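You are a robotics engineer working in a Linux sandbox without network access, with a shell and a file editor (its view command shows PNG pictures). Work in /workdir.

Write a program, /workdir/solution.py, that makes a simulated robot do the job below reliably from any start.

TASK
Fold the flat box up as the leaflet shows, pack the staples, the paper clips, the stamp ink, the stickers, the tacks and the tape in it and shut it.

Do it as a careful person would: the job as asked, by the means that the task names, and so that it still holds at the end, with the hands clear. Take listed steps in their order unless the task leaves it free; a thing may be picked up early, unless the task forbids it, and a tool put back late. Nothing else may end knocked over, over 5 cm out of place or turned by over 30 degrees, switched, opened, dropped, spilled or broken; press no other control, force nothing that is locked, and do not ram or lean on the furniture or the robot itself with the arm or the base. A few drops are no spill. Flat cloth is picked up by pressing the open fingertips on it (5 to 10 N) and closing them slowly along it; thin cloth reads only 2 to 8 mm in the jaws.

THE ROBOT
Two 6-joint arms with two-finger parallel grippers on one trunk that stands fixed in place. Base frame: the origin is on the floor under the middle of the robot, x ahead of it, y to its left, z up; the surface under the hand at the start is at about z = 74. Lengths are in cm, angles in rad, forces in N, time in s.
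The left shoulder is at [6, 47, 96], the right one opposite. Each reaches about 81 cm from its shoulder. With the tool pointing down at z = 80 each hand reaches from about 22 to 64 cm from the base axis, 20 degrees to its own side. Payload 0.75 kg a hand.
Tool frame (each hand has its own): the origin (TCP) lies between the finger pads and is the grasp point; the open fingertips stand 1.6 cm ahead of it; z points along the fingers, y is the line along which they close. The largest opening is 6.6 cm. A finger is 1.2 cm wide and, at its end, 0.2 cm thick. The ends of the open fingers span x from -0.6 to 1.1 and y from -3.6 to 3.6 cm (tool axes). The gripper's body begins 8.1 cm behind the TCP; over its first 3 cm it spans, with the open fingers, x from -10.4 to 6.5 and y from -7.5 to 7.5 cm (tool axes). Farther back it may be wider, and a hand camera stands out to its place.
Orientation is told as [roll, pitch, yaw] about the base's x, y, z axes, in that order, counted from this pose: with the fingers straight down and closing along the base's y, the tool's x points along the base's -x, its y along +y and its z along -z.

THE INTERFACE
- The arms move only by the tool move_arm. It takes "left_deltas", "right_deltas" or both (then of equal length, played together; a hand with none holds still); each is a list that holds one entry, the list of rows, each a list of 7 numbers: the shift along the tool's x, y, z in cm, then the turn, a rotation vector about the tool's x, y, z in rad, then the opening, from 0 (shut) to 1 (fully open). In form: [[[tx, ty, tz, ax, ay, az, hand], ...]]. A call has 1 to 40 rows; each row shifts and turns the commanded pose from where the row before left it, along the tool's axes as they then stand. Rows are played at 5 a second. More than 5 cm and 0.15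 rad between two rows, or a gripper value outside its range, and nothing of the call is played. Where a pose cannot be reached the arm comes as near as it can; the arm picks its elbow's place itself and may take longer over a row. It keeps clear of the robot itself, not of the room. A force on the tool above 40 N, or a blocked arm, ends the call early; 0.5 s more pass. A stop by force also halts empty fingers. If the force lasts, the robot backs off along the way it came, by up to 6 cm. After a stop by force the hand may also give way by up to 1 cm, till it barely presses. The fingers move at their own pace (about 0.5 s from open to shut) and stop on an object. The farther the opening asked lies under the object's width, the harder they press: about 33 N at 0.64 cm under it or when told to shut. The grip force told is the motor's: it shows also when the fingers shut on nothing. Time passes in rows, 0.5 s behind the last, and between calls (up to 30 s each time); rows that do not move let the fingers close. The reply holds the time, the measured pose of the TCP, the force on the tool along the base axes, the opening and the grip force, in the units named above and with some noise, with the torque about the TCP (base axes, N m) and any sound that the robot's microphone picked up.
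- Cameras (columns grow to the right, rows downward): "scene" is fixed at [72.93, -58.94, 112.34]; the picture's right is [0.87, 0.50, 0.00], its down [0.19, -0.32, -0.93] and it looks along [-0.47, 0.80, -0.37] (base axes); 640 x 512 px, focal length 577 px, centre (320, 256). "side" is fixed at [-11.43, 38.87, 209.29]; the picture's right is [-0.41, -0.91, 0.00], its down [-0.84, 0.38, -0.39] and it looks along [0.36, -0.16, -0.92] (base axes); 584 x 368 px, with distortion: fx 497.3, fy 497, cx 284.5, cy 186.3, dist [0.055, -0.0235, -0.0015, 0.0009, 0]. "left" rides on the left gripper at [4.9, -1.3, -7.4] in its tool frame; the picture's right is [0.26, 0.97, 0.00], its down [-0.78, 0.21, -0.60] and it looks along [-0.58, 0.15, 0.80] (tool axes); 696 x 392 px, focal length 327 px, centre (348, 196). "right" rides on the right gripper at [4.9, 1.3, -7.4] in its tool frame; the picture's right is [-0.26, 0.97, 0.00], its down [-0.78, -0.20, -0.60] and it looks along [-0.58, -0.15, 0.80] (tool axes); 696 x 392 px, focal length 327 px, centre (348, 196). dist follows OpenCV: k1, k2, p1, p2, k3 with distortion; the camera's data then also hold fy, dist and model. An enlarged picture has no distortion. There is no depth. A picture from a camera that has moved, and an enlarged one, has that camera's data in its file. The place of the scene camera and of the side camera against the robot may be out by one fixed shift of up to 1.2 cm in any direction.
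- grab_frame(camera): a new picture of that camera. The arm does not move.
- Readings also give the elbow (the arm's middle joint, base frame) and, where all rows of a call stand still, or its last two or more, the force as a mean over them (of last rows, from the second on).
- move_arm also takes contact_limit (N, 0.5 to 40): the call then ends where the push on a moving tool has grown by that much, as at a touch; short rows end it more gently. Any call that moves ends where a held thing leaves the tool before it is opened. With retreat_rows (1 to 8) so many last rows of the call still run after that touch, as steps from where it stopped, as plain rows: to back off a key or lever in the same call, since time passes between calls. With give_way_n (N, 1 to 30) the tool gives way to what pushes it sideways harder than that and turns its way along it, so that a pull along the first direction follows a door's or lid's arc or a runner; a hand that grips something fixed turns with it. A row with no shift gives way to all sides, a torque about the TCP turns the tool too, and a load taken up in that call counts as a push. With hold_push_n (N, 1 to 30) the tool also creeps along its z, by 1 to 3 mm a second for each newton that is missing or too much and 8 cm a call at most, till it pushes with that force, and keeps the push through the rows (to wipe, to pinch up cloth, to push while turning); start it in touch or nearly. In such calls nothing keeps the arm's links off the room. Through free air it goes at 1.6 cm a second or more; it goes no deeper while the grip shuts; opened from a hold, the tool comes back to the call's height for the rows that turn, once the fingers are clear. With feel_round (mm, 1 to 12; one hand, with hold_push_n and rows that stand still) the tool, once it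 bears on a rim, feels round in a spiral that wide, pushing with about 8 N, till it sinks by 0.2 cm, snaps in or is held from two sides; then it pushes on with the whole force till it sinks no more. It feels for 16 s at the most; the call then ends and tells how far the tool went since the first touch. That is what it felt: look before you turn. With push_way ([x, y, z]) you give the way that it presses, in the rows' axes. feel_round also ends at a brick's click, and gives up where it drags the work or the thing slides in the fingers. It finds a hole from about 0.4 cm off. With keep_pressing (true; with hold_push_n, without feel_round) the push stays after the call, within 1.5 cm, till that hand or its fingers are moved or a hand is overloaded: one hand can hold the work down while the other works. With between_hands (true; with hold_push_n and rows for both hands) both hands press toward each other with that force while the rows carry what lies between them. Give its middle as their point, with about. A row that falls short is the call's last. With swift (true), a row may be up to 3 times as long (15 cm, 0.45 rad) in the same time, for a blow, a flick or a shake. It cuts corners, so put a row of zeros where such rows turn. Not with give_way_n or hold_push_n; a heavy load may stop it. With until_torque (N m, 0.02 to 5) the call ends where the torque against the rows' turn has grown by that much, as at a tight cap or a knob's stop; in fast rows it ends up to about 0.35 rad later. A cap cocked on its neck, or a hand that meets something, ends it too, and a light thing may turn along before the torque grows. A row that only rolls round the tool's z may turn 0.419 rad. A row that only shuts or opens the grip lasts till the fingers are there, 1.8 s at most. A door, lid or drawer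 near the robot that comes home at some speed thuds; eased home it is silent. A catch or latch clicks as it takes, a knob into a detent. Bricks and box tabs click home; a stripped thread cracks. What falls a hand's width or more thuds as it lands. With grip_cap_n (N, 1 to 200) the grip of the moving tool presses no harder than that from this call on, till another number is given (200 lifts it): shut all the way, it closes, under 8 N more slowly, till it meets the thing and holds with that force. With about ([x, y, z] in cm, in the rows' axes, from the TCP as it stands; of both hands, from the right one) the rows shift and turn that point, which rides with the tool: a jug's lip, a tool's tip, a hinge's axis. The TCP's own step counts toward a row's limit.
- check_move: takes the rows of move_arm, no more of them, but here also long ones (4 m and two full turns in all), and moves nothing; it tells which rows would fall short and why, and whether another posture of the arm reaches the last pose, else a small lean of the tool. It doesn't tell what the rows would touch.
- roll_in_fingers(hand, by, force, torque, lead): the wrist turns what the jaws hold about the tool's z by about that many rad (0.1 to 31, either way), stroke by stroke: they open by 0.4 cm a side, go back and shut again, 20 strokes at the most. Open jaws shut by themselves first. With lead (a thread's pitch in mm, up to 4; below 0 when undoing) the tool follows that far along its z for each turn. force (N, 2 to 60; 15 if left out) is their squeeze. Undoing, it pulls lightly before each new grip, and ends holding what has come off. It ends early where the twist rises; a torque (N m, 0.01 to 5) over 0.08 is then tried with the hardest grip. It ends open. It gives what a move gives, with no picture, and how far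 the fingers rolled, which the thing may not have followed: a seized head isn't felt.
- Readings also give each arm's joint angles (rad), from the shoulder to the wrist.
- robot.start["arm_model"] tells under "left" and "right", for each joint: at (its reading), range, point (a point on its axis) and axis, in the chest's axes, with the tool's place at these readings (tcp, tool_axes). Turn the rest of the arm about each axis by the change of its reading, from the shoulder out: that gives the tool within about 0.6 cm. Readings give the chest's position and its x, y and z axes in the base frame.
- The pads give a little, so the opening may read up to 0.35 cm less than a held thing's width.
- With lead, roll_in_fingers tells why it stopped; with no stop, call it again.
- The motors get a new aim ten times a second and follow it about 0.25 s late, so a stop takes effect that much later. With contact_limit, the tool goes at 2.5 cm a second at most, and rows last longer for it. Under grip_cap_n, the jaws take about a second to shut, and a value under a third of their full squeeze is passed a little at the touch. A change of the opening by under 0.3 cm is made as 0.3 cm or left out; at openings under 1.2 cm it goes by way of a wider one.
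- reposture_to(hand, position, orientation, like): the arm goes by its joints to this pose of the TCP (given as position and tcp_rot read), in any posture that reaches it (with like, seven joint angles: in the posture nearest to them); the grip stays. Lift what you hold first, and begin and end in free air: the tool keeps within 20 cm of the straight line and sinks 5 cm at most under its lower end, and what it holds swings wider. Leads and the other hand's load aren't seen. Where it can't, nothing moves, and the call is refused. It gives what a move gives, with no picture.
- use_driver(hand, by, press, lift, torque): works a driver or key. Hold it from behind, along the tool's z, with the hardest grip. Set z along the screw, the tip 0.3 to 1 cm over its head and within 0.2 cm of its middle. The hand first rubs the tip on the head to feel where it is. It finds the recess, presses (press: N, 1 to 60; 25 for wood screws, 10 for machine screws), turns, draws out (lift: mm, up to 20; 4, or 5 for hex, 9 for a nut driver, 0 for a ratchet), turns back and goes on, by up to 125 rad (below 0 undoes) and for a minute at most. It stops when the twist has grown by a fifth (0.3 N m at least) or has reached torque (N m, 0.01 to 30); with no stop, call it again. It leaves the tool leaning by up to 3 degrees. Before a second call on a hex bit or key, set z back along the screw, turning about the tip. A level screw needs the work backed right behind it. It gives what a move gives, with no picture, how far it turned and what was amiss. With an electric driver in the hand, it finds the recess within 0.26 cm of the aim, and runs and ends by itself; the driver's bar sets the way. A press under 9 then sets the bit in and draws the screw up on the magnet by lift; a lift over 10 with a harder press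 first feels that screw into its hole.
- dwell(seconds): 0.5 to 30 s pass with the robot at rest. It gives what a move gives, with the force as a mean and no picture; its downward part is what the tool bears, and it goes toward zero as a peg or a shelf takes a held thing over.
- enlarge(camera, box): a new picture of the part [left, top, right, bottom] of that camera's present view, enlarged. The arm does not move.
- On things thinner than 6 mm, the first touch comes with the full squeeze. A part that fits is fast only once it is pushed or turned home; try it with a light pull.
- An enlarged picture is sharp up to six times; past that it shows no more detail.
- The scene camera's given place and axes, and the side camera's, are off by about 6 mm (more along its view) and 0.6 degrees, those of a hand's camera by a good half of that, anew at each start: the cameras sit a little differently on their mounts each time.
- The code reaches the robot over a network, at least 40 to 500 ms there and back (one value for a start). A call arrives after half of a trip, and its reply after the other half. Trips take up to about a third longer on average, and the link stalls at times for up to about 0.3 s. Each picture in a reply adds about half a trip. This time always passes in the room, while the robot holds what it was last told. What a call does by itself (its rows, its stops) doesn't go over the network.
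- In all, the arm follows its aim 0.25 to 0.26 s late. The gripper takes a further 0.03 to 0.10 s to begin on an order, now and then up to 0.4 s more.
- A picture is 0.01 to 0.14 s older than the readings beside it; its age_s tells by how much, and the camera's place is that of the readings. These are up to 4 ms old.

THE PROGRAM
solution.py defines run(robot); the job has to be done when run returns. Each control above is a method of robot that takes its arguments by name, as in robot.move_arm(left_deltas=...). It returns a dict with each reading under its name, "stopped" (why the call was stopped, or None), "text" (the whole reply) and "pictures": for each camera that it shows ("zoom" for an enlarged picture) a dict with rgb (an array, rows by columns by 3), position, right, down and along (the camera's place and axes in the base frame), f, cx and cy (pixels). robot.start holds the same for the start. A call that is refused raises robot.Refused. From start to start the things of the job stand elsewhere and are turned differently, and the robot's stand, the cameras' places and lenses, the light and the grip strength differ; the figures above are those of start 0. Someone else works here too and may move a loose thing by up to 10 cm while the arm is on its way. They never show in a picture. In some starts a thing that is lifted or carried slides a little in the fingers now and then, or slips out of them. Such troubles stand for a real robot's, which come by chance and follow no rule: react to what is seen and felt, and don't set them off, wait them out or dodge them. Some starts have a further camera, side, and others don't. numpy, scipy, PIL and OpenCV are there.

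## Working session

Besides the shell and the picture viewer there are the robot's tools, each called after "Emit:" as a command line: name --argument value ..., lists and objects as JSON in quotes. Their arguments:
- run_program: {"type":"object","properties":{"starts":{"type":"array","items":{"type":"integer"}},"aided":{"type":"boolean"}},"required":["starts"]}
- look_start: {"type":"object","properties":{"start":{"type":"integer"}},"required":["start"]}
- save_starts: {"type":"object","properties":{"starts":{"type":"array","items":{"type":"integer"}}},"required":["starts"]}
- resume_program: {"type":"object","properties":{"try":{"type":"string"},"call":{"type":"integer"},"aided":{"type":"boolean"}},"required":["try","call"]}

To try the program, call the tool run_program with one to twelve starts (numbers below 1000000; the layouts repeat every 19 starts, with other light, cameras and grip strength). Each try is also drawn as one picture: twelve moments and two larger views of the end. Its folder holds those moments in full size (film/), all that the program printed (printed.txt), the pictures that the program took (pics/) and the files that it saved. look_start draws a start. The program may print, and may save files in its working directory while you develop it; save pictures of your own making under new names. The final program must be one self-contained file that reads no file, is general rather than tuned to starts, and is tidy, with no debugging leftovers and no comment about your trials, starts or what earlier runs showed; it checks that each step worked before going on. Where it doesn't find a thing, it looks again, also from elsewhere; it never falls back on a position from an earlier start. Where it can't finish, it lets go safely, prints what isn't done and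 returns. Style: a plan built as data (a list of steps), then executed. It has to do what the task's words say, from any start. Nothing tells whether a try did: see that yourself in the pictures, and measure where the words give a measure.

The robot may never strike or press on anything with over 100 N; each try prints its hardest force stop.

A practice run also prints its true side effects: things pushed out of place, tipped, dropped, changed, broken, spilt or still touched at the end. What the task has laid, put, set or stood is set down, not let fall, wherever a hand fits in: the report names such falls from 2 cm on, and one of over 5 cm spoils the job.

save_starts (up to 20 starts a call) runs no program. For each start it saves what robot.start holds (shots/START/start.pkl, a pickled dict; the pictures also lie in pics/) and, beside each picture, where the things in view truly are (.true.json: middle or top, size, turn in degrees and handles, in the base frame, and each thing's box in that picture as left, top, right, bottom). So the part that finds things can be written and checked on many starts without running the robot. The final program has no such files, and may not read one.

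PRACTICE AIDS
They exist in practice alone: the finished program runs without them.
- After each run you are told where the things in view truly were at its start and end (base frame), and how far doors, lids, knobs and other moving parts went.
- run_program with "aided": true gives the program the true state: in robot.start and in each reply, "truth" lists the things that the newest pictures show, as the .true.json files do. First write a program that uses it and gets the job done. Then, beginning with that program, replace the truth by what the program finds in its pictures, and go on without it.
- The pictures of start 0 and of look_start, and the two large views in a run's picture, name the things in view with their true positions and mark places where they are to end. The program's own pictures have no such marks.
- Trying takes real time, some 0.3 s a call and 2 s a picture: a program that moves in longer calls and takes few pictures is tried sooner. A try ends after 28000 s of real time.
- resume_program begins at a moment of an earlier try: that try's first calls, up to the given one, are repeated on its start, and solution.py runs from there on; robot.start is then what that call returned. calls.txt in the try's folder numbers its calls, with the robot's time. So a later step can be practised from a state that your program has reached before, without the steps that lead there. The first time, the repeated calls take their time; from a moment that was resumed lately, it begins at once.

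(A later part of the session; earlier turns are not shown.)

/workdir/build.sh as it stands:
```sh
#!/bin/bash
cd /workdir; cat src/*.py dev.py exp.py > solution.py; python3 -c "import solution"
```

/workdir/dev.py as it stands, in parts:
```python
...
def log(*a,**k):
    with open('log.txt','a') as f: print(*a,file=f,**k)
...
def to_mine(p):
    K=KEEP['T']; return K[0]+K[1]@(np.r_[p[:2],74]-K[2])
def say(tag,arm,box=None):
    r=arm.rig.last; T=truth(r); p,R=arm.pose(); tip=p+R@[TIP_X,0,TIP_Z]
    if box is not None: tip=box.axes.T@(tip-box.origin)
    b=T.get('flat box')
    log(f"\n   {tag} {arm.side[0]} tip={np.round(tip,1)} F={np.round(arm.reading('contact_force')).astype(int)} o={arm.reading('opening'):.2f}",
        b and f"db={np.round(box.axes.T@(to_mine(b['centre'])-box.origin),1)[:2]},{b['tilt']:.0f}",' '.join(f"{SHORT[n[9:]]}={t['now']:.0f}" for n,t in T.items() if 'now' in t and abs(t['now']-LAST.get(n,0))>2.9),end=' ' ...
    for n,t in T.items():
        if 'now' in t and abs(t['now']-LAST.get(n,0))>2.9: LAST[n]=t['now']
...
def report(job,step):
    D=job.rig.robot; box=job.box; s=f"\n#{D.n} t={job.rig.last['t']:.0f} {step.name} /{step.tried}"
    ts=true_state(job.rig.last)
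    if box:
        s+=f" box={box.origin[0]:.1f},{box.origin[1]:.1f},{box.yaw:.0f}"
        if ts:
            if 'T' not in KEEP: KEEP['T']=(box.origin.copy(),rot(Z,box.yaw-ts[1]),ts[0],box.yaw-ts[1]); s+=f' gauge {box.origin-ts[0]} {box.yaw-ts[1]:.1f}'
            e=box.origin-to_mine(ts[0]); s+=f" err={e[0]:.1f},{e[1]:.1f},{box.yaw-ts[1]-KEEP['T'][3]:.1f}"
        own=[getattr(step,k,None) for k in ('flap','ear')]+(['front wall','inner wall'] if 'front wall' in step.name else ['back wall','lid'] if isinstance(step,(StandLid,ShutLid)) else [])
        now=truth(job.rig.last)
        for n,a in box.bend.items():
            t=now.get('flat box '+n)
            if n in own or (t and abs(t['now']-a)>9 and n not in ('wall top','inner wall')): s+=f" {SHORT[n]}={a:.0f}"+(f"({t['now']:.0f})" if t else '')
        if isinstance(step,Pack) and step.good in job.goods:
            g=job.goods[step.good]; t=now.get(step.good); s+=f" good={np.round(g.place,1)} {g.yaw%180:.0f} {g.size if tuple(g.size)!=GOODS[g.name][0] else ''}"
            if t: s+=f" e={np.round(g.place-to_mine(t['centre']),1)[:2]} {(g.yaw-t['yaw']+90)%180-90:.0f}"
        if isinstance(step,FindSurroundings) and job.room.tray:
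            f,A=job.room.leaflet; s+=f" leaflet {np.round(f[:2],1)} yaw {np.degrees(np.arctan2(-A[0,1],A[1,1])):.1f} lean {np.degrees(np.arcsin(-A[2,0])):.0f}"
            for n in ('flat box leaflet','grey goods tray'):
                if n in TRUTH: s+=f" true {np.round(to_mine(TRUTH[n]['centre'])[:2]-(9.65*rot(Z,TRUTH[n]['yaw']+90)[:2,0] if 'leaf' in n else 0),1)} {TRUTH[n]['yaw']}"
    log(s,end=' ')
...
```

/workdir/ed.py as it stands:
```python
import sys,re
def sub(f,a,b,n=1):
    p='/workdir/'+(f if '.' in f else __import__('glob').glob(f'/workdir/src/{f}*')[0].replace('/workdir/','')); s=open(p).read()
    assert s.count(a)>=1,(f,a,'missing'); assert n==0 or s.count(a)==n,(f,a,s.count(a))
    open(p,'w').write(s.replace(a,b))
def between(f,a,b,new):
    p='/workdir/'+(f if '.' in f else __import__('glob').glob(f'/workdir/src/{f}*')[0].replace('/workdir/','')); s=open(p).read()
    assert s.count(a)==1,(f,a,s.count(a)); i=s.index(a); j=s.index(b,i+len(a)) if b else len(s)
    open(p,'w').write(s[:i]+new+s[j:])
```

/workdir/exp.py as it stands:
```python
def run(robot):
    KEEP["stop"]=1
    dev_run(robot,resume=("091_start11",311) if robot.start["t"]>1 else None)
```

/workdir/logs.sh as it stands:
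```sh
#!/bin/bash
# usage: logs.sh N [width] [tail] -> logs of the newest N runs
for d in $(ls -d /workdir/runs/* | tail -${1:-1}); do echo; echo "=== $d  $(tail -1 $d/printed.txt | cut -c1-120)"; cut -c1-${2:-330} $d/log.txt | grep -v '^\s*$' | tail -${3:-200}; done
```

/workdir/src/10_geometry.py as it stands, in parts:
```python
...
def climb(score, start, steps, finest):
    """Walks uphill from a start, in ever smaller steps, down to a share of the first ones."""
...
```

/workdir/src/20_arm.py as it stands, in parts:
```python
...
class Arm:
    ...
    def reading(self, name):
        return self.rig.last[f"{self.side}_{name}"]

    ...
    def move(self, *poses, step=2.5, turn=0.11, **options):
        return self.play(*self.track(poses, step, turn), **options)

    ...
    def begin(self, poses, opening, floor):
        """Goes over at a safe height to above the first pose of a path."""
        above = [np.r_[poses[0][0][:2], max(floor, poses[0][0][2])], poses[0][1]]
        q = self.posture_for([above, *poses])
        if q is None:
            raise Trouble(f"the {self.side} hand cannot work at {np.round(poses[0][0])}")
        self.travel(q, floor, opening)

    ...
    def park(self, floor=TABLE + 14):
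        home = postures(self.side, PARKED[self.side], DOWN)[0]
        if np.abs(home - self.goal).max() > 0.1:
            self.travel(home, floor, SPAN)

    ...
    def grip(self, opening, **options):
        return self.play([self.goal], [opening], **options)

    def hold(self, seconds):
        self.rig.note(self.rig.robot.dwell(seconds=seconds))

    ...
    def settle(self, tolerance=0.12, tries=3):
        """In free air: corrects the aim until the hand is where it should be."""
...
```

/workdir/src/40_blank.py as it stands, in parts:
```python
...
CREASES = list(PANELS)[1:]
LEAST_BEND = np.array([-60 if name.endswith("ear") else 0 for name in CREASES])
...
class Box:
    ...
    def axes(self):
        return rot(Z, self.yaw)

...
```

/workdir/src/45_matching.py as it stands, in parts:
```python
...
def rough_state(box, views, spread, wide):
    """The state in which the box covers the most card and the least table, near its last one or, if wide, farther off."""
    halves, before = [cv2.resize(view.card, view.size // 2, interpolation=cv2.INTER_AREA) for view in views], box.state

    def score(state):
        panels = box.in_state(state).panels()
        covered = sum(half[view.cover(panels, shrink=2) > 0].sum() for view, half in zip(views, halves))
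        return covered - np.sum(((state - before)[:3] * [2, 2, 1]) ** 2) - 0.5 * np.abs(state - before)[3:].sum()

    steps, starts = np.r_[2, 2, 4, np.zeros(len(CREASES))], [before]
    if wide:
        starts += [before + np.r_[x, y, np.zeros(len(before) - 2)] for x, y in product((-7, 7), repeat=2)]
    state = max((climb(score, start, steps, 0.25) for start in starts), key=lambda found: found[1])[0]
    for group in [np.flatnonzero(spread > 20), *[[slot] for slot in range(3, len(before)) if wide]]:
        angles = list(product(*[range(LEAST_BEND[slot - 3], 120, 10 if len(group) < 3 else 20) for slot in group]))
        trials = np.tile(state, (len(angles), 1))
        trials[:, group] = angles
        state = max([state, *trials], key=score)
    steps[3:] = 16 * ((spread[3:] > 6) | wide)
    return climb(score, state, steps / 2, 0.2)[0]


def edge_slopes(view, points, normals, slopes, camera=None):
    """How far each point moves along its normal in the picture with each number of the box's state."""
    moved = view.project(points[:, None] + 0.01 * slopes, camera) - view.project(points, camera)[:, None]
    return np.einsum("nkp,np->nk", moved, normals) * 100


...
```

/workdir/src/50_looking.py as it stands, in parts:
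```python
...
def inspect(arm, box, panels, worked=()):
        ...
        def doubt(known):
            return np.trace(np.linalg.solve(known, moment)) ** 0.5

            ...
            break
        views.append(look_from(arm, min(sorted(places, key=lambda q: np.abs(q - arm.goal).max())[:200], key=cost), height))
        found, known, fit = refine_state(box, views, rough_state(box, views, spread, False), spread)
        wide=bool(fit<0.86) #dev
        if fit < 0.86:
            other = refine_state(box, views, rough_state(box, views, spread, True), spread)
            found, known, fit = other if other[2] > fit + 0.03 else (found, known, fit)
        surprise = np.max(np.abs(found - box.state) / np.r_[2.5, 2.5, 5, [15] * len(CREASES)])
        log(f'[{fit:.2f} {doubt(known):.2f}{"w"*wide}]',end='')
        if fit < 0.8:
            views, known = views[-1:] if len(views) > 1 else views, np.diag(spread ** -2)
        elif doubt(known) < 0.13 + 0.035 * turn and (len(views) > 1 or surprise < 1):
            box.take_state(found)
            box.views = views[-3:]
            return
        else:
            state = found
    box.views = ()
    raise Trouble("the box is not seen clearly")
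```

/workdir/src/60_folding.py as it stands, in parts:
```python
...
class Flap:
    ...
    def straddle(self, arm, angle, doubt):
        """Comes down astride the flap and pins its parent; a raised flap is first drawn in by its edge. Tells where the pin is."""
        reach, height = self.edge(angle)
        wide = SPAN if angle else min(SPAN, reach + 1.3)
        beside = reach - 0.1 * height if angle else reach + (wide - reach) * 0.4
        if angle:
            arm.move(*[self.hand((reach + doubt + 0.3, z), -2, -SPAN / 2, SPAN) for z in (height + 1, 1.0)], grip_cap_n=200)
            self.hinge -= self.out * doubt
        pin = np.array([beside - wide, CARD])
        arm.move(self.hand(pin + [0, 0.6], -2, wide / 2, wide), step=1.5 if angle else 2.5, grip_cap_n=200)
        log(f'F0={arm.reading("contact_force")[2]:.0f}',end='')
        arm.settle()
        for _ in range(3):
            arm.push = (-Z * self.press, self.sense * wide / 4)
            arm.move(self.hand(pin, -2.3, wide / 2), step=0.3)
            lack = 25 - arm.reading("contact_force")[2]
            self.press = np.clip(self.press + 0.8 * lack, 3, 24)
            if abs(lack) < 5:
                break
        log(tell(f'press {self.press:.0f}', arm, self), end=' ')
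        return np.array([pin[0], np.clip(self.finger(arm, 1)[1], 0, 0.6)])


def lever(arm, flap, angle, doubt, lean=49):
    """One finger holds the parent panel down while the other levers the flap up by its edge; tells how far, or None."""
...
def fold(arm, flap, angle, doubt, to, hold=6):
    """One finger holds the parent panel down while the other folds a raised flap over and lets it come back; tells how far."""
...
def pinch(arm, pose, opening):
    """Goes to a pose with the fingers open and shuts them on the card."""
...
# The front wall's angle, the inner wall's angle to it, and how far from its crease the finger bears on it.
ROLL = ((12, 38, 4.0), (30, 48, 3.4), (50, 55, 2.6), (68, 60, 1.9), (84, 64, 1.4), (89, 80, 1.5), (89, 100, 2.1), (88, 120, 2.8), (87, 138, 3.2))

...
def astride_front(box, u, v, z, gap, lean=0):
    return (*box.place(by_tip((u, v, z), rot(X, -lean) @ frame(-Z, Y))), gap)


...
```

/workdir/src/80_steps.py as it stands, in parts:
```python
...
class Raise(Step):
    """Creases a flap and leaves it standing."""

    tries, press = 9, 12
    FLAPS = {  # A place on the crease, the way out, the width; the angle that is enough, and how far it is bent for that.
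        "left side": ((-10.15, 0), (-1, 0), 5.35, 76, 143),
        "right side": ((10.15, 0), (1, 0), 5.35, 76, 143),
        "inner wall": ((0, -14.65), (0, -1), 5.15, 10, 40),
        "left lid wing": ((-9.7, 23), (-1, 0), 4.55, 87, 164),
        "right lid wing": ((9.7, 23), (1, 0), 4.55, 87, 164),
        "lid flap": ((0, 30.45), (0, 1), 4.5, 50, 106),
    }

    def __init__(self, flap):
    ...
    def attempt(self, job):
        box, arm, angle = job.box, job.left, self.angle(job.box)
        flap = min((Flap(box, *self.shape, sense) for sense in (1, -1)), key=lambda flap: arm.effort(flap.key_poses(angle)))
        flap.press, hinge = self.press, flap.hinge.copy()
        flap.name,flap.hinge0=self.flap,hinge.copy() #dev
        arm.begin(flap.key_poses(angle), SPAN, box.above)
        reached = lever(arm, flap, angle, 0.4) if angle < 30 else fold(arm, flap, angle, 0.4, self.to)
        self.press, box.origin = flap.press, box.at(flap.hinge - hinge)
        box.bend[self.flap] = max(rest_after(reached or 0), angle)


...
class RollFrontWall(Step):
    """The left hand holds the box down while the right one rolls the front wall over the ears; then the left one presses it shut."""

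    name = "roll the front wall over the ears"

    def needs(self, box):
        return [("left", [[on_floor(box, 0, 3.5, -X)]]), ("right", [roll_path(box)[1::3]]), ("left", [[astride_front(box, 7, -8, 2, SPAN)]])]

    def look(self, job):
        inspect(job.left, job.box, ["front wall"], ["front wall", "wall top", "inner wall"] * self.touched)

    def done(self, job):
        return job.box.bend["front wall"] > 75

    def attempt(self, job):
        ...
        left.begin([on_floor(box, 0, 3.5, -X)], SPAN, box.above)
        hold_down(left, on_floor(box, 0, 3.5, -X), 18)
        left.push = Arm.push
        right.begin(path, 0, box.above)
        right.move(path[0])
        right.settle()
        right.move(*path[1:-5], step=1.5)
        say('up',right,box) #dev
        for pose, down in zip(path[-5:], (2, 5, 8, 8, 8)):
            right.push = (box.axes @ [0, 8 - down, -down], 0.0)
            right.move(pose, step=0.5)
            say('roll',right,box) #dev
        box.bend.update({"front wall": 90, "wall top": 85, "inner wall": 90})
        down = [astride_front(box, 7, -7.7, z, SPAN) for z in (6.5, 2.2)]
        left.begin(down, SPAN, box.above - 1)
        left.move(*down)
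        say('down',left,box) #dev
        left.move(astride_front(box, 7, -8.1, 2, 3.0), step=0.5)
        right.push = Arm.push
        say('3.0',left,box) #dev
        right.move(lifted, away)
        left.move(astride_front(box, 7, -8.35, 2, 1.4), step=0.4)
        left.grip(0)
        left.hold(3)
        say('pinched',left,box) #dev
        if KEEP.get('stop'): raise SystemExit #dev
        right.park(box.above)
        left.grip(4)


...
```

View /workdir/tmp/a.png

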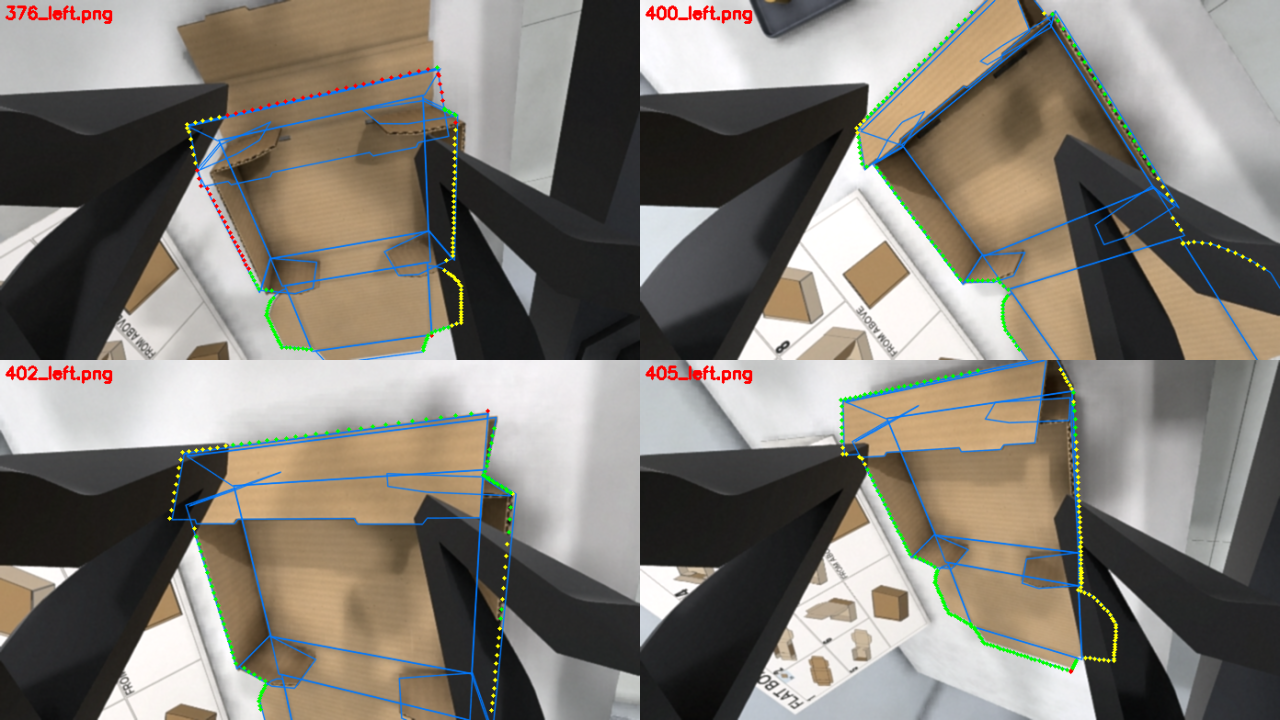

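```bash
cd /workdir; python3 - <<'E'
from ed import *
between('45','    steps, starts = np.r_[2, 2, 4','def edge_slopes(','''    def rebent(state):
        for group in [np.flatnonzero(spread > 20), *[[slot] for slot in range(3, len(before)) if wide]]:
            angles = list(product(*[range(LEAST_BEND[slot - 3], 120, 10 if len(group) < 3 else 20) for slot in group]))
            trials = np.tile(state, (len(angles), 1))
            trials[:, group] = angles
            state = max([state, *trials], key=score)
        return state

    def best(starts, steps, finest):
        return max((climb(score, start, steps, finest) for start in starts), key=lambda found: found[1])[0]

    still = np.zeros(len(CREASES))
    moved = best([before, *[before + np.r_[x, y, 0, still] for x, y in product((-7, 7), repeat=2) if wide]], np.r_[2, 2, 4, still], 0.25)
    return best([rebent(before), rebent(moved)], np.r_[1, 1, 2, 8 * ((spread[3:] > 6) | wide)], 0.2)


''')
sub('50',"        elif doubt(known) < 0.13 + 0.035 * turn and (len(views) > 1 or surprise < 1):","        elif fit > 0.89 - 0.015 * turn and doubt(known) < 0.13 + 0.035 * turn and (len(views) > 1 or surprise < 1):")
sub('80','''5.35, 76, 143)''','''5.35, 81, 150)''',2)
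sub('80','''        reached = lever(arm, flap, angle, 0.4) if angle < 30 else fold(arm, flap, angle, 0.4, self.to)
''','''        if angle > self.enough - 12:
            self.to += 6
        reached = lever(arm, flap, angle, 0.4) if angle < 30 else fold(arm, flap, angle, 0.4, self.to)
''')
sub('80','''        return job.box.bend["front wall"] > 75
''','''        return self.closed and job.box.bend["front wall"] > 75
''')
sub('80','''    name = "roll the front wall over the ears"
''','''    name, closed = "roll the front wall over the ears", False
''')
sub('80','''        right.park(box.above)
        left.grip(4)
''','''        self.closed = 0.5 < left.reading("opening") < 1.6
        if not self.closed:
            box.bend.update({"front wall": 52, "wall top": 15, "inner wall": 75})
        right.park(box.above)
        left.grip(4)
''')
E
printf 'def run(robot):\n    dev_run(robot,resume=("091_start11",311) if robot.start["t"]>1 else None)\n' > exp.py; ./build.sh
```

```text
(no output)
```

Emit:
resume_program --try "091_start11" --call 311 --aided true

```text
start 11: the program ran to its end; ended at 908 s after 148 calls; force stops 3, the hardest at 44 N; side effects: none; picture: runs/094_start11/film.png
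truly, at the start (base frame, cm): flat box middle [42.7, 23.6, 74.1], turned -3.0 degrees; staples middle [33.3, -20.1, 75.3], turned -22.0 degrees; flat box inside top [42.7, 23.8, 74.3], turned -3.0 degrees; paper clips middle [41.3, -23.9, 75.4], turned -29.0 degrees; stamp ink middle [36.6, -13.1, 75.7], turned -23.0 degrees; stickers middle [44.6, -16.8, 75.3], turned -27.0 degrees; tacks middle [39.9, -6.0, 75.4], turned -20.0 degrees; tape middle [47.9, -9.7, 75.3], turned -28.0 degrees; grey goods tray middle [40.6, -14.9, 74.6], turned -25.0 degrees; flat box left front ear middle [29.3, 13.0, 74.1], turned to -0.0 degrees (shut 90.0, open 0.0); flat box inner wall middle [41.8, 6.4, 74.1], turned to -0.0 degrees (shut 90.0, open 0.0); flat box wall top middle [41.9, 9.3, 74.1], turned to -0.0 degrees (shut 90.0, open 0.0); flat box front wall middle [42.1, 12.3, 74.1], turned to -0.0 degrees (shut 90.0, open 0.0); flat box left side middle [29.9, 24.3, 74.1], turned to 0.0 degrees (shut 90.0, open 0.0); flat box right front ear middle [54.9, 11.7, 74.1], turned to -0.0 degrees (shut 90.0, open 0.0); flat box left back ear middle [30.5, 35.5, 74.1], turned to 0.0 degrees (shut 90.0, open 0.0)
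truly, at the end (base frame, cm): flat box middle [41.5, 21.1, 74.1], turned -12.0 degrees; staples middle [33.3, -20.1, 75.3], turned -22.0 degrees; flat box inside top [41.6, 21.3, 74.3], turned -12.0 degrees; paper clips middle [41.3, -23.9, 75.4], turned -29.0 degrees; stamp ink middle [36.6, -13.1, 75.7], turned -23.0 degrees; stickers middle [44.6, -16.8, 75.3], turned -27.0 degrees; tacks middle [39.9, -6.0, 75.4], turned -20.0 degrees; tape middle [47.9, -9.7, 75.3], turned -28.0 degrees; flat box left back ear middle [35.9, 31.2, 77.2], turned to 83.6 degrees (shut 90.0, open 0.0); flat box left lid wing middle [34.8, 45.6, 74.2], turned to 0.2 degrees (shut 90.0, open 0.0); flat box left side middle [31.2, 23.4, 76.8], turned to 80.8 degrees (shut 90.0, open 0.0); flat box lid middle [46.2, 42.7, 74.1], turned to -0.0 degrees (shut 90.0, open 0.0); flat box back wall middle [43.9, 32.2, 74.1], turned to 0.0 degrees (shut 90.0, open 0.0); grey goods tray middle [40.6, -14.9, 74.6], turned -25.0 degrees; flat box right back ear middle [50.8, 28.2, 77.1], turned to 79.8 degrees (shut 90.0, open 0.0); flat box lid flap middle [48.4, 52.9, 74.2], turned to 0.1 degrees (shut 90.0, open 0.0)
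truly, parts that move: flat box left front ear turns from 90 (shut) to 0 (open) degrees: -0 at the start, -0 to 137.2 on the way, 86.8 at the end; flat box inner wall turns from 90 (shut) to 0 (open) degrees: -0 at the start, -0 to 122.4 on the way, 62 at the end; flat box wall top turns from 90 (shut) to 0 (open) degrees: -0 at the start, -0 to 59.1 on the way, 33.5 at the end; flat box front wall turns from 90 (shut) to 0 (open) degrees: -0 at the start, -0.1 to 98.7 on the way, 57.1 at the end; flat box left side turns from 90 (shut) to 0 (open) degrees: 0 at the start, 0 to 92 on the way, 80.8 at the end; flat box right front ear turns from 90 (shut) to 0 (open) degrees: -0 at the start, -0 to 139.9 on the way, 84.2 at the end; flat box left back ear turns from 90 (shut) to 0 (open) degrees: 0 at the start, 0 to 84.8 on the way, 83.6 at the end; flat box right side turns from 90 (shut) to 0 (open) degrees: 86.8 at the start, 76.8 to 88.9 on the way, 84.3 at the end
```

```bash
cd /workdir; ./logs.sh 1 300 | tail -n +7
```

```text
#326 t=646 roll the front wall over the ears /0 box=38.3,21.9,-4 err=0.1,-0.0,0.3 FW=0(-0) IW=20(15) 
   up r tip=[ -5.2 -11.6   6.1] F=[-1 -6  2] o=3.81 db=[-0.1  0. ],0 IW=29 WT=17 LFE=86 FW=64 LBE=85 RBE=80 LS=80 
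   roll r tip=[-6.4 -8.4  6.7] F=[-1 -5  3] o=2.26 db=[-0.1  0. ],0 FW=86 
   roll r tip=[-6.4 -7.9  5.8] F=[-3 -7  7] o=3.03 db=[-0.1  0. ],0 LFE=100 WT=21 FW=92 
   roll r tip=[-6.3 -7.7  4.8] F=[-4 -7 12] o=4.14 db=[-0.1  0. ],0 LFE=105 WT=42 IW=38 
   roll r tip=[-6.1 -7.3  4.6] F=[ -7 -14  20] o=4.48 db=[0. 0.],0  
   roll r tip=[-6.2 -7.1  4.5] F=[-4 -9 21] o=4.25 db=[0.  0.1],0 WT=45 IW=42 
   down l tip=[ 7.1 -7.8  5.3] F=[-13   9  33] o=6.59 db=[0.  0.1],0 RFE=104 WT=27 IW=77 RS=83 
   3.0 l tip=[ 7.  -8.1  2.6] F=[-2  2  2] o=3.03 db=[ 0.3 -0.8],0 LFE=89 RFE=89 FW=88 IW=98 WT=51 LS=86 
   pinched l tip=[ 7.  -8.4  2.6] F=[0 1 3] o=0.81 db=[ 0.2 -0.1],1 IW=121 WT=59 RS=88 [0.94 0.40][0.97 0.23][0.87 0.15]
#358 t=711 roll the front wall over the ears /1 box=38.7,21.8,-4 err=0.0,-0.1,0.2 FW=53(53) IW=103(71) 
   up r tip=[ -5.9 -10.5   5.2] F=[-3 -3  1] o=3.81 db=[-0.   0.1],0 WT=33 IW=71 FW=52 LS=81 
   roll r tip=[-6.5 -8.2  5.9] F=[-1 -7  4] o=2.70 db=[-0.   0.1],0 FW=79 
   roll r tip=[-6.6 -7.5  6.2] F=[-3 -6 12] o=3.11 db=[-0.   0.1],0 FW=85 
   roll r tip=[-6.5 -7.   6.5] F=[-4 -5 20] o=3.85 db=[-0.   0.1],0  
   roll r tip=[-6.5 -6.5  6.5] F=[ -8 -16  28] o=4.40 db=[-0.   0.1],0 LFE=96 IW=66 FW=91 
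   roll r tip=[-6.6 -6.2  6.5] F=[ -8 -12  32] o=4.33 db=[-0.   0.2],0 LFE=125 WT=28 IW=60 FW=95 <<#373 stopped in row 3 (left hand): the force on the tool passed its limit at 44 N >> 
   down l tip=[ 6.9 -7.5  5.6] F=[-1  0  4] o=6.59 db=[ 0.2 -0.3],0 LFE=134 RFE=132 IW=68 LS=86 <<#374 stopped in row 4 (right hand): the held thing left the tool>> 
   3.0 l tip=[ 8.1 -8.5  5.9] F=[-10   9  24] o=3.29 db=[ 1.1 -0.6],0 RFE=94 FW=91 
   pinched l tip=[ 8.6 -9.8  6.3] F=[-1  1 19] o=0.00 db=[ 1.4 -1.1],0 RFE=89 WT=42 IW=60 FW=88 LFE=126 [0.96 0.23][0.98 0.14]
#389 t=772 roll the front wall over the ears /2 box=39.4,21.2,-7 err=-0.0,-0.0,0.1 FW=54(55) IW=70(68) 
   up r tip=[-6.1 -9.8  6.2] F=[-4 -6  7] o=3.74 db=[0.  0.1],0 LFE=87 IW=68 WT=33 FW=58 LS=81 
   roll r tip=[-6.1 -7.7  6.8] F=[ 0 -6  7] o=2.66 db=[0.  0.1],0 LFE=91 FW=83 
   roll r tip=[-6.2 -7.1  6.8] F=[-2 -4 12] o=3.03 db=[0.  0.1],0 FW=87 
   roll r tip=[-6.1 -6.5  7.1] F=[-3 -4 19] o=3.81 db=[0.  0.1],0 LFE=96 WT=36 
   roll r tip=[-6.1 -6.   7.2] F=[ -6 -11  27] o=4.40 db=[0.  0.1],0 WT=48 IW=53 FW=91 <<#402 stopped in row 2 (right hand): the force on the tool passed its limit at 44 N >> 
   roll r tip=[-6.2 -6.   7.2] F=[-2 -4  7] o=4.11 db=[0.1 0.2],0 LFE=102 LS=84 
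   down l tip=[ 7.1 -7.8  4.5] F=[-8  4 23] o=6.59 db=[0.3 0.7],0 LFE=89 WT=28 IW=92 FW=88 RS=84 
   3.0 l tip=[ 7.7 -7.8  4. ] F=[-6  7 19] o=3.26 db=[1.2 0.1],0 IW=105 <<#408 stopped in row 5 (left hand): the held thing left the tool>> 
   pinched l tip=[ 7.5 -8.6  3.3] F=[-2  2  0] o=0.81 db=[ 0.4 -0.2],0 WT=59 IW=121 RS=88 LS=88 [0.96 0.29][0.98 0.18][0.98 0.13]
#424 t=838 roll the front wall over the ears /3 box=39.9,20.6,-7 err=0.0,-0.1,0.3 FW=56(55) IW=82(72) 
   up r tip=[-6.  -9.8  6.2] F=[-4 -6  8] o=3.85 db=[-0.  0.],0 IW=72 WT=33 FW=56 LS=81 
   roll r tip=[-6.1 -7.6  6.7] F=[ 1 -2  4] o=2.66 db=[-0.  0.],0 LFE=95 IW=66 FW=84 
   roll r tip=[-6.3 -7.5  6.2] F=[-2 -5 10] o=3.15 db=[-0.  0.],0 LFE=89 
   roll r tip=[-6.3 -7.   6.4] F=[-4 -4 19] o=3.89 db=[-0.  0.],0 FW=89 
   roll r tip=[-6.3 -6.5  6.7] F=[ -8 -16  27] o=4.44 db=[-0.   0.1],0 LFE=102 WT=30 FW=92 
   roll r tip=[-6.4 -6.1  6.4] F=[-5 -6 29] o=4.00 db=[-0.   0.1],0 LFE=137 WT=26 IW=56 FW=98 LS=75 <<#441 stopped in row 3 (left hand): the force on the tool passed its limit at 42 N >> 
   down l tip=[ 7.2 -7.9  6.1] F=[-2  0  5] o=6.59 db=[ 0.4 -0.1],0 RFE=133 WT=30 RS=80 LS=80 
   3.0 l tip=[ 8.4 -8.2  6.1] F=[-9 10 24] o=3.29 db=[ 1.9 -1.1],0 FW=95 IW=61 
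   pinched l tip=[ 8.9 -9.5  6.3] F=[-2  0 21] o=0.00 db=[ 2.2 -1.2],0 RFE=121 WT=38 IW=54 LFE=130 [0.96 0.39][0.97 0.24][0.98 0.13]
#458 t=904 roll the front wall over the ears /4 box=41.5,20.9,-13 err=0.2,0.1,0.0 FW=57(57) IW=70(62) 
FAILED roll the front wall over the ears it did not come about
t 908.3
```

```bash
cd /workdir; for n in 067 068 069 070 071 072 073 074; do echo "== $n"; sed -n '/^def run(/,$p' runs/${n}_start11/solution.py | grep -c "" ; grep -c "WT=" runs/${n}_start11/log.txt; done | tr '\n' ' '; for n in 067 068 069; do echo "== $n";  sed -n '/^def run(/,$p' runs/${n}_start11/solution.py | cut -c1-170; cut -c1-190 runs/${n}_start11/log.txt | sed 's/miss=\[[^]]*\]//; s/box=[^ ]*//'; done; grep -i click runs/074_start11/log.txt | cut -c1-200
```

```text
== 067 17 5 == 068 12 5 == 069 7 2 == 070 9 1 == 071 14 == 072 14 == 073 11 5 == 074 12 2 == 067
def run(robot):
    rig,box=resume(robot,'066',217); L,R=rig.left,rig.right; sync(rig)
    wall = Flap(box, (-6, -8.65), (0, -1), 5.4); wall.sense=-1; lean=40
    R.push=(-Z*5,0.0)
    place=on_inner_wall(87,142,2.8); gap=(0.6-place[0])/cos(lean)
    R.move(wall.hand(place,-lean,gap/2,gap),step=1.0); say('more',R,box)
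    def pose(v,z,gap): return (*box.place(by_tip((7.5,v,z),frame(-Z,k*Y))),gap)
    best=[]
    for k in (1,-1): best.append((L.effort([pose(-6.6,8,6.6),pose(-8.3,2,6.6)]),k)); log(k,best[-1],pose(0,0,0)[1][:,0])
    k=-1
    L.begin([pose(-6.6,8,6.6),pose(-8.3,2,6.6)],SPAN,box.origin[2]+9); say('above',L,box); zoom(rig,'scene',box.at(0,-9,4),16)
    L.move(pose(-6.4,6.5,6.6),pose(-6.4,2.2,6.6)); say('down',L,box)
    L.move(pose(-7.6,2.0,3.0),step=0.5); say('closing',L,box); L.picture()
    R.push=Arm.push
    R.move(wall.hand(place+[0.3,0.6],-lean,2.5,5.5),wall.hand(place+[4,6],-lean,2.5,5.5)); say('right off',R,box)
    L.move(pose(-8.35,2.0,1.4),step=0.4); say('closing',L,box)
    L.grip(0); say('== shut',L,box); L.picture()
#218 more t=464 r tip=[-5.55 -7.76  2.96]  F=[0 0 8] o=3.74/4  LFE=89 FW=88 WT=86 IW=55 LBE=86 RBE=85 LS=89
1 (np.float64(1.4568416060540463), 1) [-1.    0.05  0.  ]
-1 (np.float64(4.589631345540159), -1) [ 1.   -0.05  0.  ]
#220 above t=474 l tip=[ 7.46 -6.44  7.97]  F=[-2  3 -1] o=6.51/0  IW=50 WT=93 RFE=90 RS=89
#223 down t=477 l tip=[ 7.65 -8.74  4.6 ]  F=[-3 -6 21] o=6.59/2  IW=53 WT=94 LS=90
#224 closing t=478 l tip=[ 7.81 -8.44  3.49]  F=[-7  2 17] o=3.11/5  IW=64 FW=89 WT=96
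#226 right off t=480 r tip=[ -6.2  -12.45   7.87]  F=[ 2  4 -2] o=5.51/0  
#227 closing t=482 l tip=[ 8.04 -8.87  3.66]  F=[-6  3 17] o=1.92/25  WT=70 IW=105
#228 == shut t=483 l tip=[ 8.12 -8.98  3.66]  F=[-6  4 18] o=1.70/33  IW=110 FW=90
== 068
def run(robot):
    rig,box=resume(robot,'067',218); L,R=rig.left,rig.right; sync(rig)
    wall = Flap(box, (-6, -8.65), (0, -1), 5.4); wall.sense=-1; lean=40
    place=on_inner_wall(87,142,2.8); k=1
    def pose(v,z,gap): return (*box.place(by_tip((7,v,z),frame(-Z,k*Y))),gap)
    L.begin([pose(-7.6,8,6.6),pose(-8.3,2,6.6)],SPAN,box.origin[2]+9); say('above',L,box);  say('right',R,box)
    L.move(pose(-7.7,6.5,6.6),pose(-7.7,2.2,6.6)); say('down',L,box); zoom(rig,'scene',box.at(0,-9,4),16)
    L.move(pose(-8.1,2.0,3.0),step=0.5); say('closing',L,box); L.picture()
    R.push=Arm.push
    R.move(wall.hand(place+[0.3,0.6],-lean,2.5,5.5),wall.hand(place+[4,6],-lean,2.5,5.5)); say('right off',R,box)
    L.move(pose(-8.35,2.0,1.4),step=0.4); say('closing',L,box)
    L.grip(0); say('== shut',L,box); L.picture()
#220 above t=469 l tip=[ 7.02 -7.49  7.88]  F=[-2  2  0] o=6.51/0  FW=88 WT=90 IW=52 LS=89 RS=89 RBE=85 LBE=86
#220 right t=469 r tip=[-5.8  -7.83  2.61]  F=[0 0 5] o=3.70/3  
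#221 down t=471 l tip=[ 7.03 -7.48  2.05]  F=[ 0  2 -1] o=6.51/0  WT=92 IW=50
#224 closing t=473 l tip=[ 6.92 -8.    1.8 ]  F=[-2  1  1] o=2.92/3  LFE=90 IW=56 WT=96
#226 right off t=475 r tip=[ -6.25 -12.48   7.88]  F=[ 1  4 -1] o=5.48/0  
#227 closing t=477 l tip=[ 7.08 -8.32  2.05]  F=[-1  0  3] o=1.78/26  IW=85 WT=82
#228 == shut t=478 l tip=[ 7.18 -8.44  2.08]  F=[0 0 1] o=0.85/31  IW=109 FW=90 WT=71
== 069
def run(robot):
    rig,box=resume(robot,'068',228); L,R=rig.left,rig.right; sync(rig); k=1
    def pose(v,z,gap): return (*box.place(by_tip((7,v,z),frame(-Z,k*Y))),gap)
    L.hold(3); say('held',L,box); log(rig.last['text'])
    L.move(pose(-8.35,2.0,4)); say('open',L,box); L.hold(2); say('open',L,box)
    L.move(pose(-8.35,9.0,4)); say('== up',L,box)
    L.move(box.place(by_tip((2,-3,9),rot(X,-25)@frame(-Z,X)))); L.picture(); handzoom(L,box.at(5.6,-8,0.3),4)
#229 held t=482 l tip=[ 7.03 -8.42  2.08]  F=[ 1 -1  1] o=0.81/31  IW=109 FW=90 WT=71 RS=90 LS=90 RBE=84 LBE=85
t: 482.0
left_position: [44.86, 15.72, 77.42]
left_tcp_rot: [0.042, -0.047, -0.127]
left_contact_force: [0.8, -1.0, 0.6]
left_mean force: [0.12, -0.07, 0.38]
left_torque: [0.01, 0.07, 0.01]
left_opening: 0.81
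left_grip_force: 31.0
left_joint angles: [0.702, 0.742, 0.0, 1.421, -0.073, 0.965, 0.616]
left_elbow: [24.81, 31.1, 114.09]
right_position: [29.27, 10.98, 82.03]
right_tcp_rot: [-0.648, -0.033, 3.11]
right_contact_force: [2.0, 3.6, -0.7]
right_mean force: [1.48, 3.27, -1.25]
right_torque: [-0.02, 0.04, 0.02]
right_opening: 5.48
right_grip_force: 0.2
right_joint angles: [1.1, 0.791, 0.0, 1.302, -2.56, -0.534, 0.714]
right_elbow: [17.6, -24.3, 112.9]
left joints allow a turn about the tool's z of: [3.665, -2.443]
chest position: [0.01, -0.01, 96.0]
chest axes: [[1.0, 0.0, 0.0], [0.0, 1.0, 0.0], [0.0, 0.0, 1.0]]
#230 open t=483 l tip=[ 7.03 -8.45  1.98]  F=[-1  1  0] o=4.03/0  WT=70
#231 open t=486 l tip=[ 7.1  -8.48  1.98]  F=[0 0 1] o=4.03/0  
#232 == up t=487 l tip=[ 6.99 -8.41  8.92]  F=[ 0 -1  0] o=4.03/0  
   ## 239: heard: click, click
#239 lean in t=504 l tip=[ 0.17 -8.37  1.58] miss=[ 0.1 -0.   0.8] F=[-1 -1  8] o=1.04/33 box=37.9,24.8,-1,3 IW=101 WT=80 BW=3 >>heard: click, clickgrep: runs/071_start11/log.txt: No such file or directory
grep: runs/072_start11/log.txt: No such file or directory
```

```bash
cd /workdir; for n in 070 073 074; do echo "== $n";  sed -n '/^def run(/,$p' runs/${n}_start11/solution.py | cut -c1-200 | tail -n +3; cut -c1-170 runs/${n}_start11/log.txt | grep "^#\| ## " | sed 's/miss=\[[^]]*\]//'; done
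```

```text
== 070
    park(R)
    def pose(z): return box.place(by_tip((0,-8.2,z),frame(-Z,-X)))
    L.begin([pose(5.8)],SPAN,box.origin[2]+9); L.move(pose(6.4)); L.settle(); say('above',L,box)
    for f in (4,8,12,17,22):
        L.push=((-Z+0.15*box.axes[:,1])*f,0.0); L.move(pose(5.7),step=0.3); say(f'press {f}',L,box)
    L.push=Arm.push; L.move(pose(9)); say('== up',L,box)
    L.move(box.place(by_tip((2,-3,9),rot(X,-25)@frame(-Z,X)))); handzoom(L,box.at(5.6,-8,0.3),4); say('== look',L,box)
#237 above t=501 l tip=[ 0.04 -8.15  6.41]  F=[-2  2  1] o=6.59/0 box=37.7,24.6,-2,0 WT=70 IW=109 FW=90 RS=90 LS=90 LBE=85 RBE=84
#238 press 4 t=503 l tip=[ 0.04 -8.15  5.88]  F=[-3  2 15] o=6.55/0 box=37.7,24.6,-2,0 
#239 press 8 t=504 l tip=[ 0.07 -8.14  5.92]  F=[-1 -1 18] o=6.55/0 box=37.7,24.6,-2,0 
#240 press 12 t=505 l tip=[ 0.1  -8.11  5.92]  F=[ 0 -1 21] o=6.55/0 box=37.7,24.6,-2,0 
#241 press 17 t=506 l tip=[ 0.1  -8.11  5.94]  F=[ 2 -2 26] o=6.55/0 box=37.7,24.6,-2,0 
#242 press 22 t=507 l tip=[ 0.1  -8.11  5.94]  F=[ 2 -5 28] o=6.55/0 box=37.7,24.6,-2,0 
#243 == up t=508 l tip=[ 0.2  -8.26  9.07]  F=[ 0  0 -1] o=6.59/0 box=37.5,24.8,-2,0 RS=88
== 073
    def pose(v,z,gap,lean=0): return (*box.place(by_tip((7,v,z),rot(X,-lean)@frame(-Z,Y))),gap)
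    wall = Flap(box, (-5.5, -8.65), (0, -1), 5.4); wall.sense=-1
    R.move(wall.hand((0,8),-35,0,0),wall.hand((-0.45,6.3),-35,0,0)); R.settle(); fine('right above',R,box)
    L.move(pose(-8.35,2.0,2.0)); fine('left down',L,box)
    R.push=(-Z*10,0.0); R.move(wall.hand((-0.45,5.7),-35,0,0),step=0.3); fine('right press',R,box)
    for g in (4,7,12,20,200):
        L.grip(0,grip_cap_n=g); L.hold(0.6); fine(f'grip {g}',L,box)
    L.grip(2.0); fine('open',L,box)
    fine('right',R,box)
#236 right above t=492 r tip=[-5.55 -8.16  6.27]  F=[ 2  4 -2] o=0.00/26 box=37.7,24.8,-2,0 WT=70 IW=109 FW=90 LS=90 RS=90 LBE=85 RBE=84
#237 left down t=493 l tip=[ 6.84 -8.24  1.9 ]  F=[0 0 1] o=2.04/0 box=37.7,24.8,-2,0 
#238 right press t=495 r tip=[-5.58 -8.33  5.95]  F=[-2 -2 16] o=0.00/26 box=37.7,24.8,-2,0 WT=69
#240 grip 4 t=498 l tip=[ 6.8  -8.16  1.78]  F=[ 1 -1  4] o=0.89/11 box=37.7,24.8,-2,0 WT=70 IW=110
#242 grip 7 t=500 l tip=[ 6.8  -8.16  1.78]  F=[1 0 4] o=0.89/11 box=37.8,24.8,-2,0 
#244 grip 12 t=503 l tip=[ 6.84 -8.19  1.78]  F=[0 0 4] o=0.89/11 box=37.8,24.8,-2,0 
#246 grip 20 t=506 l tip=[ 6.88 -8.17  1.78]  F=[-1  0  6] o=0.85/19 box=37.8,24.8,-2,0 WT=71
#248 grip 200 t=508 l tip=[ 6.88 -8.17  1.78]  F=[-1  0  4] o=0.81/33 box=37.8,24.8,-2,0 IW=109
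#249 open t=509 l tip=[ 6.72 -8.05  1.73]  F=[-2  2  1] o=2.04/0 box=37.8,24.8,-2,0 WT=70
#249 right t=509 r tip=[-5.63 -8.38  5.78]  F=[-1 -1 15] o=0.00/26 box=37.8,24.8,-2,0 
== 074
    def pose(u,z,gap,lean=0): return (*box.place(by_tip((u,-8.35,z),rot(X,-lean)@frame(-Z,Y))),gap)
    L.move(pose(0,9,3),pose(0,0.8,3)); L.settle(); L.grip(0); L.hold(1); fine('low pinch',L,box)
    L.move(pose(0,0.8,0,12),turn=0.05); fine('lean in',L,box)
    L.move(pose(0,0.8,0,-12),turn=0.05); fine('lean out',L,box)
    L.move(pose(0,0.8,0,0),turn=0.05); L.grip(3); fine('open',L,box); sync(rig)
    L.move(pose(0,3.5,3)); L.grip(0); fine('high pinch',L,box)
    L.push=(-Z*25,0.0); L.move(pose(0,3.4,0)); L.hold(1); fine('push',L,box); L.push=Arm.push
    L.move(pose(0,3.5,0)); L.move(pose(0,14,0)); fine('lifted',L,box)
    L.move(pose(0,14,0,-35)); fine('tilted',L,box)
    zoom(rig,'scene',box.at(0,-8,14),12)
#238 low pinch t=502 l tip=[-0.14 -8.32  0.62]  F=[-1  1  4] o=0.81/33 box=37.7,24.7,-2,0 FW=90 IW=103 WT=77 RS=89 LS=89 RBE=84 LBE=85
   ## 239: heard: click, click
#239 lean in t=504 l tip=[ 0.17 -8.37  1.58]  F=[-1 -1  8] o=1.04/33 box=37.9,24.8,-1,3 IW=101 WT=80 BW=3 >>heard: click, click
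#240 lean out t=506 l tip=[ 0.16 -8.32  0.77]  F=[-2  2  0] o=0.81/33 box=38.0,24.6,-2,11 BW=-2
#242 open t=510 l tip=[ 0.18 -8.29  0.86]  F=[ 1 -2 -1] o=3.03/0 box=37.9,24.7,-1,0 IW=100 BW=-0
#244 high pinch t=512 l tip=[ 0.13 -8.34  3.64]  F=[ 1 -1  2] o=0.85/34 box=37.9,24.8,-1,0 IW=101
#246 push t=515 l tip=[ 0.2  -8.28  3.61]  F=[ 2 -2 21] o=0.85/33 box=38.0,24.8,-1,0 
#248 lifted t=518 l tip=[ 0.27 -8.25 13.9 ]  F=[ 0  0 -2] o=0.85/33 box=38.1,24.8,-1,1 BW=-2
#249 tilted t=520 l tip=[ 0.1  -8.45 13.71]  F=[-2  4  0] o=0.85/33 box=38.1,25.2,-2,34 
```

```bash
cd /workdir; python3 - <<'E'
from ed import *
sub('80','''5.35, 81, 150)''','''5.35, 83, 154)''',2)
sub('80',"self.to += 6","self.to += 5")
sub('60',"(84, 64, 1.4), (89, 80, 1.5), (89, 100, 2.1), (88, 120, 2.8), (87, 138, 3.2))","(82, 66, 1.6), (85, 84, 1.8), (85, 104, 2.3), (85, 124, 2.8), (86, 142, 3.0))")
between('80','        for pose, down in zip(path[-5:]','        box.bend.update({"front wall": 90','''        for pose, down in zip(path[-5:], (1, 3, 5, 6, 6)):
            right.push = (-Z * down, 0.0)
            right.move(pose, step=0.7)
            say('roll',right,box) #dev
''')
between('80','''        left.hold(3)
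        say('pinched\'''','''class ClickTabs''','''        say('pinched',left,box) #dev
        self.closed = 0.5 < left.reading("opening") < 1.6
        right.park(box.above)
        if self.closed:
            left.grip(1.5)
            seat_tabs(left, box, 7, 16)
        else:
            box.bend.update({"front wall": 52, "wall top": 15, "inner wall": 75})
        left.grip(4)


''')
between('80','''        arm.move(astride_front(box, u, -8.35, 0.8, 3.5))''','''class Pack''','''        seat_tabs(arm, box, u, lean)
        arm.grip(3.5)


''')
sub('80','''        upright = astride_front(box, u, -8.35, 0.8, 0)
        arm.begin([upright], 3.5, box.above)
''','''        arm.begin([astride_front(box, u, -8.35, 0.8, 0)], 3.5, box.above)
''')
sub('60','''# ---------------------------------------------------------------- the lid
''','''def seat_tabs(arm, box, u, lean):
    """Pinches the double wall at its foot and rocks it, so that the inner finger drags the tabs down into their slots."""
    upright = astride_front(box, u, -8.35, 0.8, 0)
    arm.move(upright[:2], step=1.5)
    arm.settle()
    pinch(arm, upright, arm.opening)
    say('low',arm,box) #dev
    arm.move(astride_front(box, u, -8.35, 0.8, 0, lean), turn=0.05)
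    arm.hold(2)
    say('lean',arm,box) #dev
    arm.move(upright, turn=0.08)


# ---------------------------------------------------------------- the lid
''')
sub('dev.py','''    log(f"\\n   {tag} {arm.side[0]} tip={np.round(tip,1)} F={np.round(arm.reading('contact_force')).astype(int)} o={arm.reading('opening'):.2f}",
        b and f"db={np.round(box.axes.T@(to_mine(b['centre'])-box.origin),1)[:2]},{b['tilt']:.0f}",''','''    db=b and box.axes.T@(to_mine(b['centre'])-box.origin)
    log(f"\\n   {tag} {tip[1]:.1f},{tip[2]:.1f} F={arm.reading('contact_force')[1]:.0f},{arm.reading('contact_force')[2]:.0f} o={arm.reading('opening'):.1f}",
        f"db={db[0]:.1f},{db[1]:.1f},{b['tilt']:.0f}" if b and (np.abs(db[:2]).max()>0.35 or b['tilt']>2) else '',''')
sub('dev.py','''s=f"\\n#{D.n} t={job.rig.last['t']:.0f} {step.name} /{step.tried}"''','''s=f"\\n#{D.n} {' '.join(step.name.replace('the ','').replace('turn in ','').replace('raise ','').split()[:3])}/{step.tried}"''')
sub('dev.py','''s+=f" err={e[0]:.1f},{e[1]:.1f},{box.yaw-ts[1]-KEEP['T'][3]:.1f}"''','''s+=f" err={e[0]:.1f},{e[1]:.1f},{box.yaw-ts[1]-KEEP['T'][3]:.1f}" if np.abs(e[:2]).max()>0.25 or abs(box.yaw-ts[1]-KEEP['T'][3])>1.2 else \'\'''')
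sub('dev.py','''s+=f" box={box.origin[0]:.1f},{box.origin[1]:.1f},{box.yaw:.0f}"''','''s+=f" {box.origin[0]:.1f},{box.origin[1]:.1f},{box.yaw:.0f}"''')
sub('50',"""        log(f'[{fit:.2f} {doubt(known):.2f}{"w"*wide}]',end='')""","""        log(f'[{fit:.2f} {doubt(known):.2f}]' if fit<0.88 or turn>2 else '.',end='')""")
sub('60',"        log(f'F0={arm.reading(\"contact_force\")[2]:.0f}',end='')\n","")
E
./build.sh; python3 tmp/sim.py 11 | head -20
```

```text
11: FAILED roll the front wall over the ears: it did not come about t=455 cpu=4 
   turn in the right front ear: [43. 24. -3.] -> [38. 24. -4.] m0.3 -> 2.8
   worst {}
```

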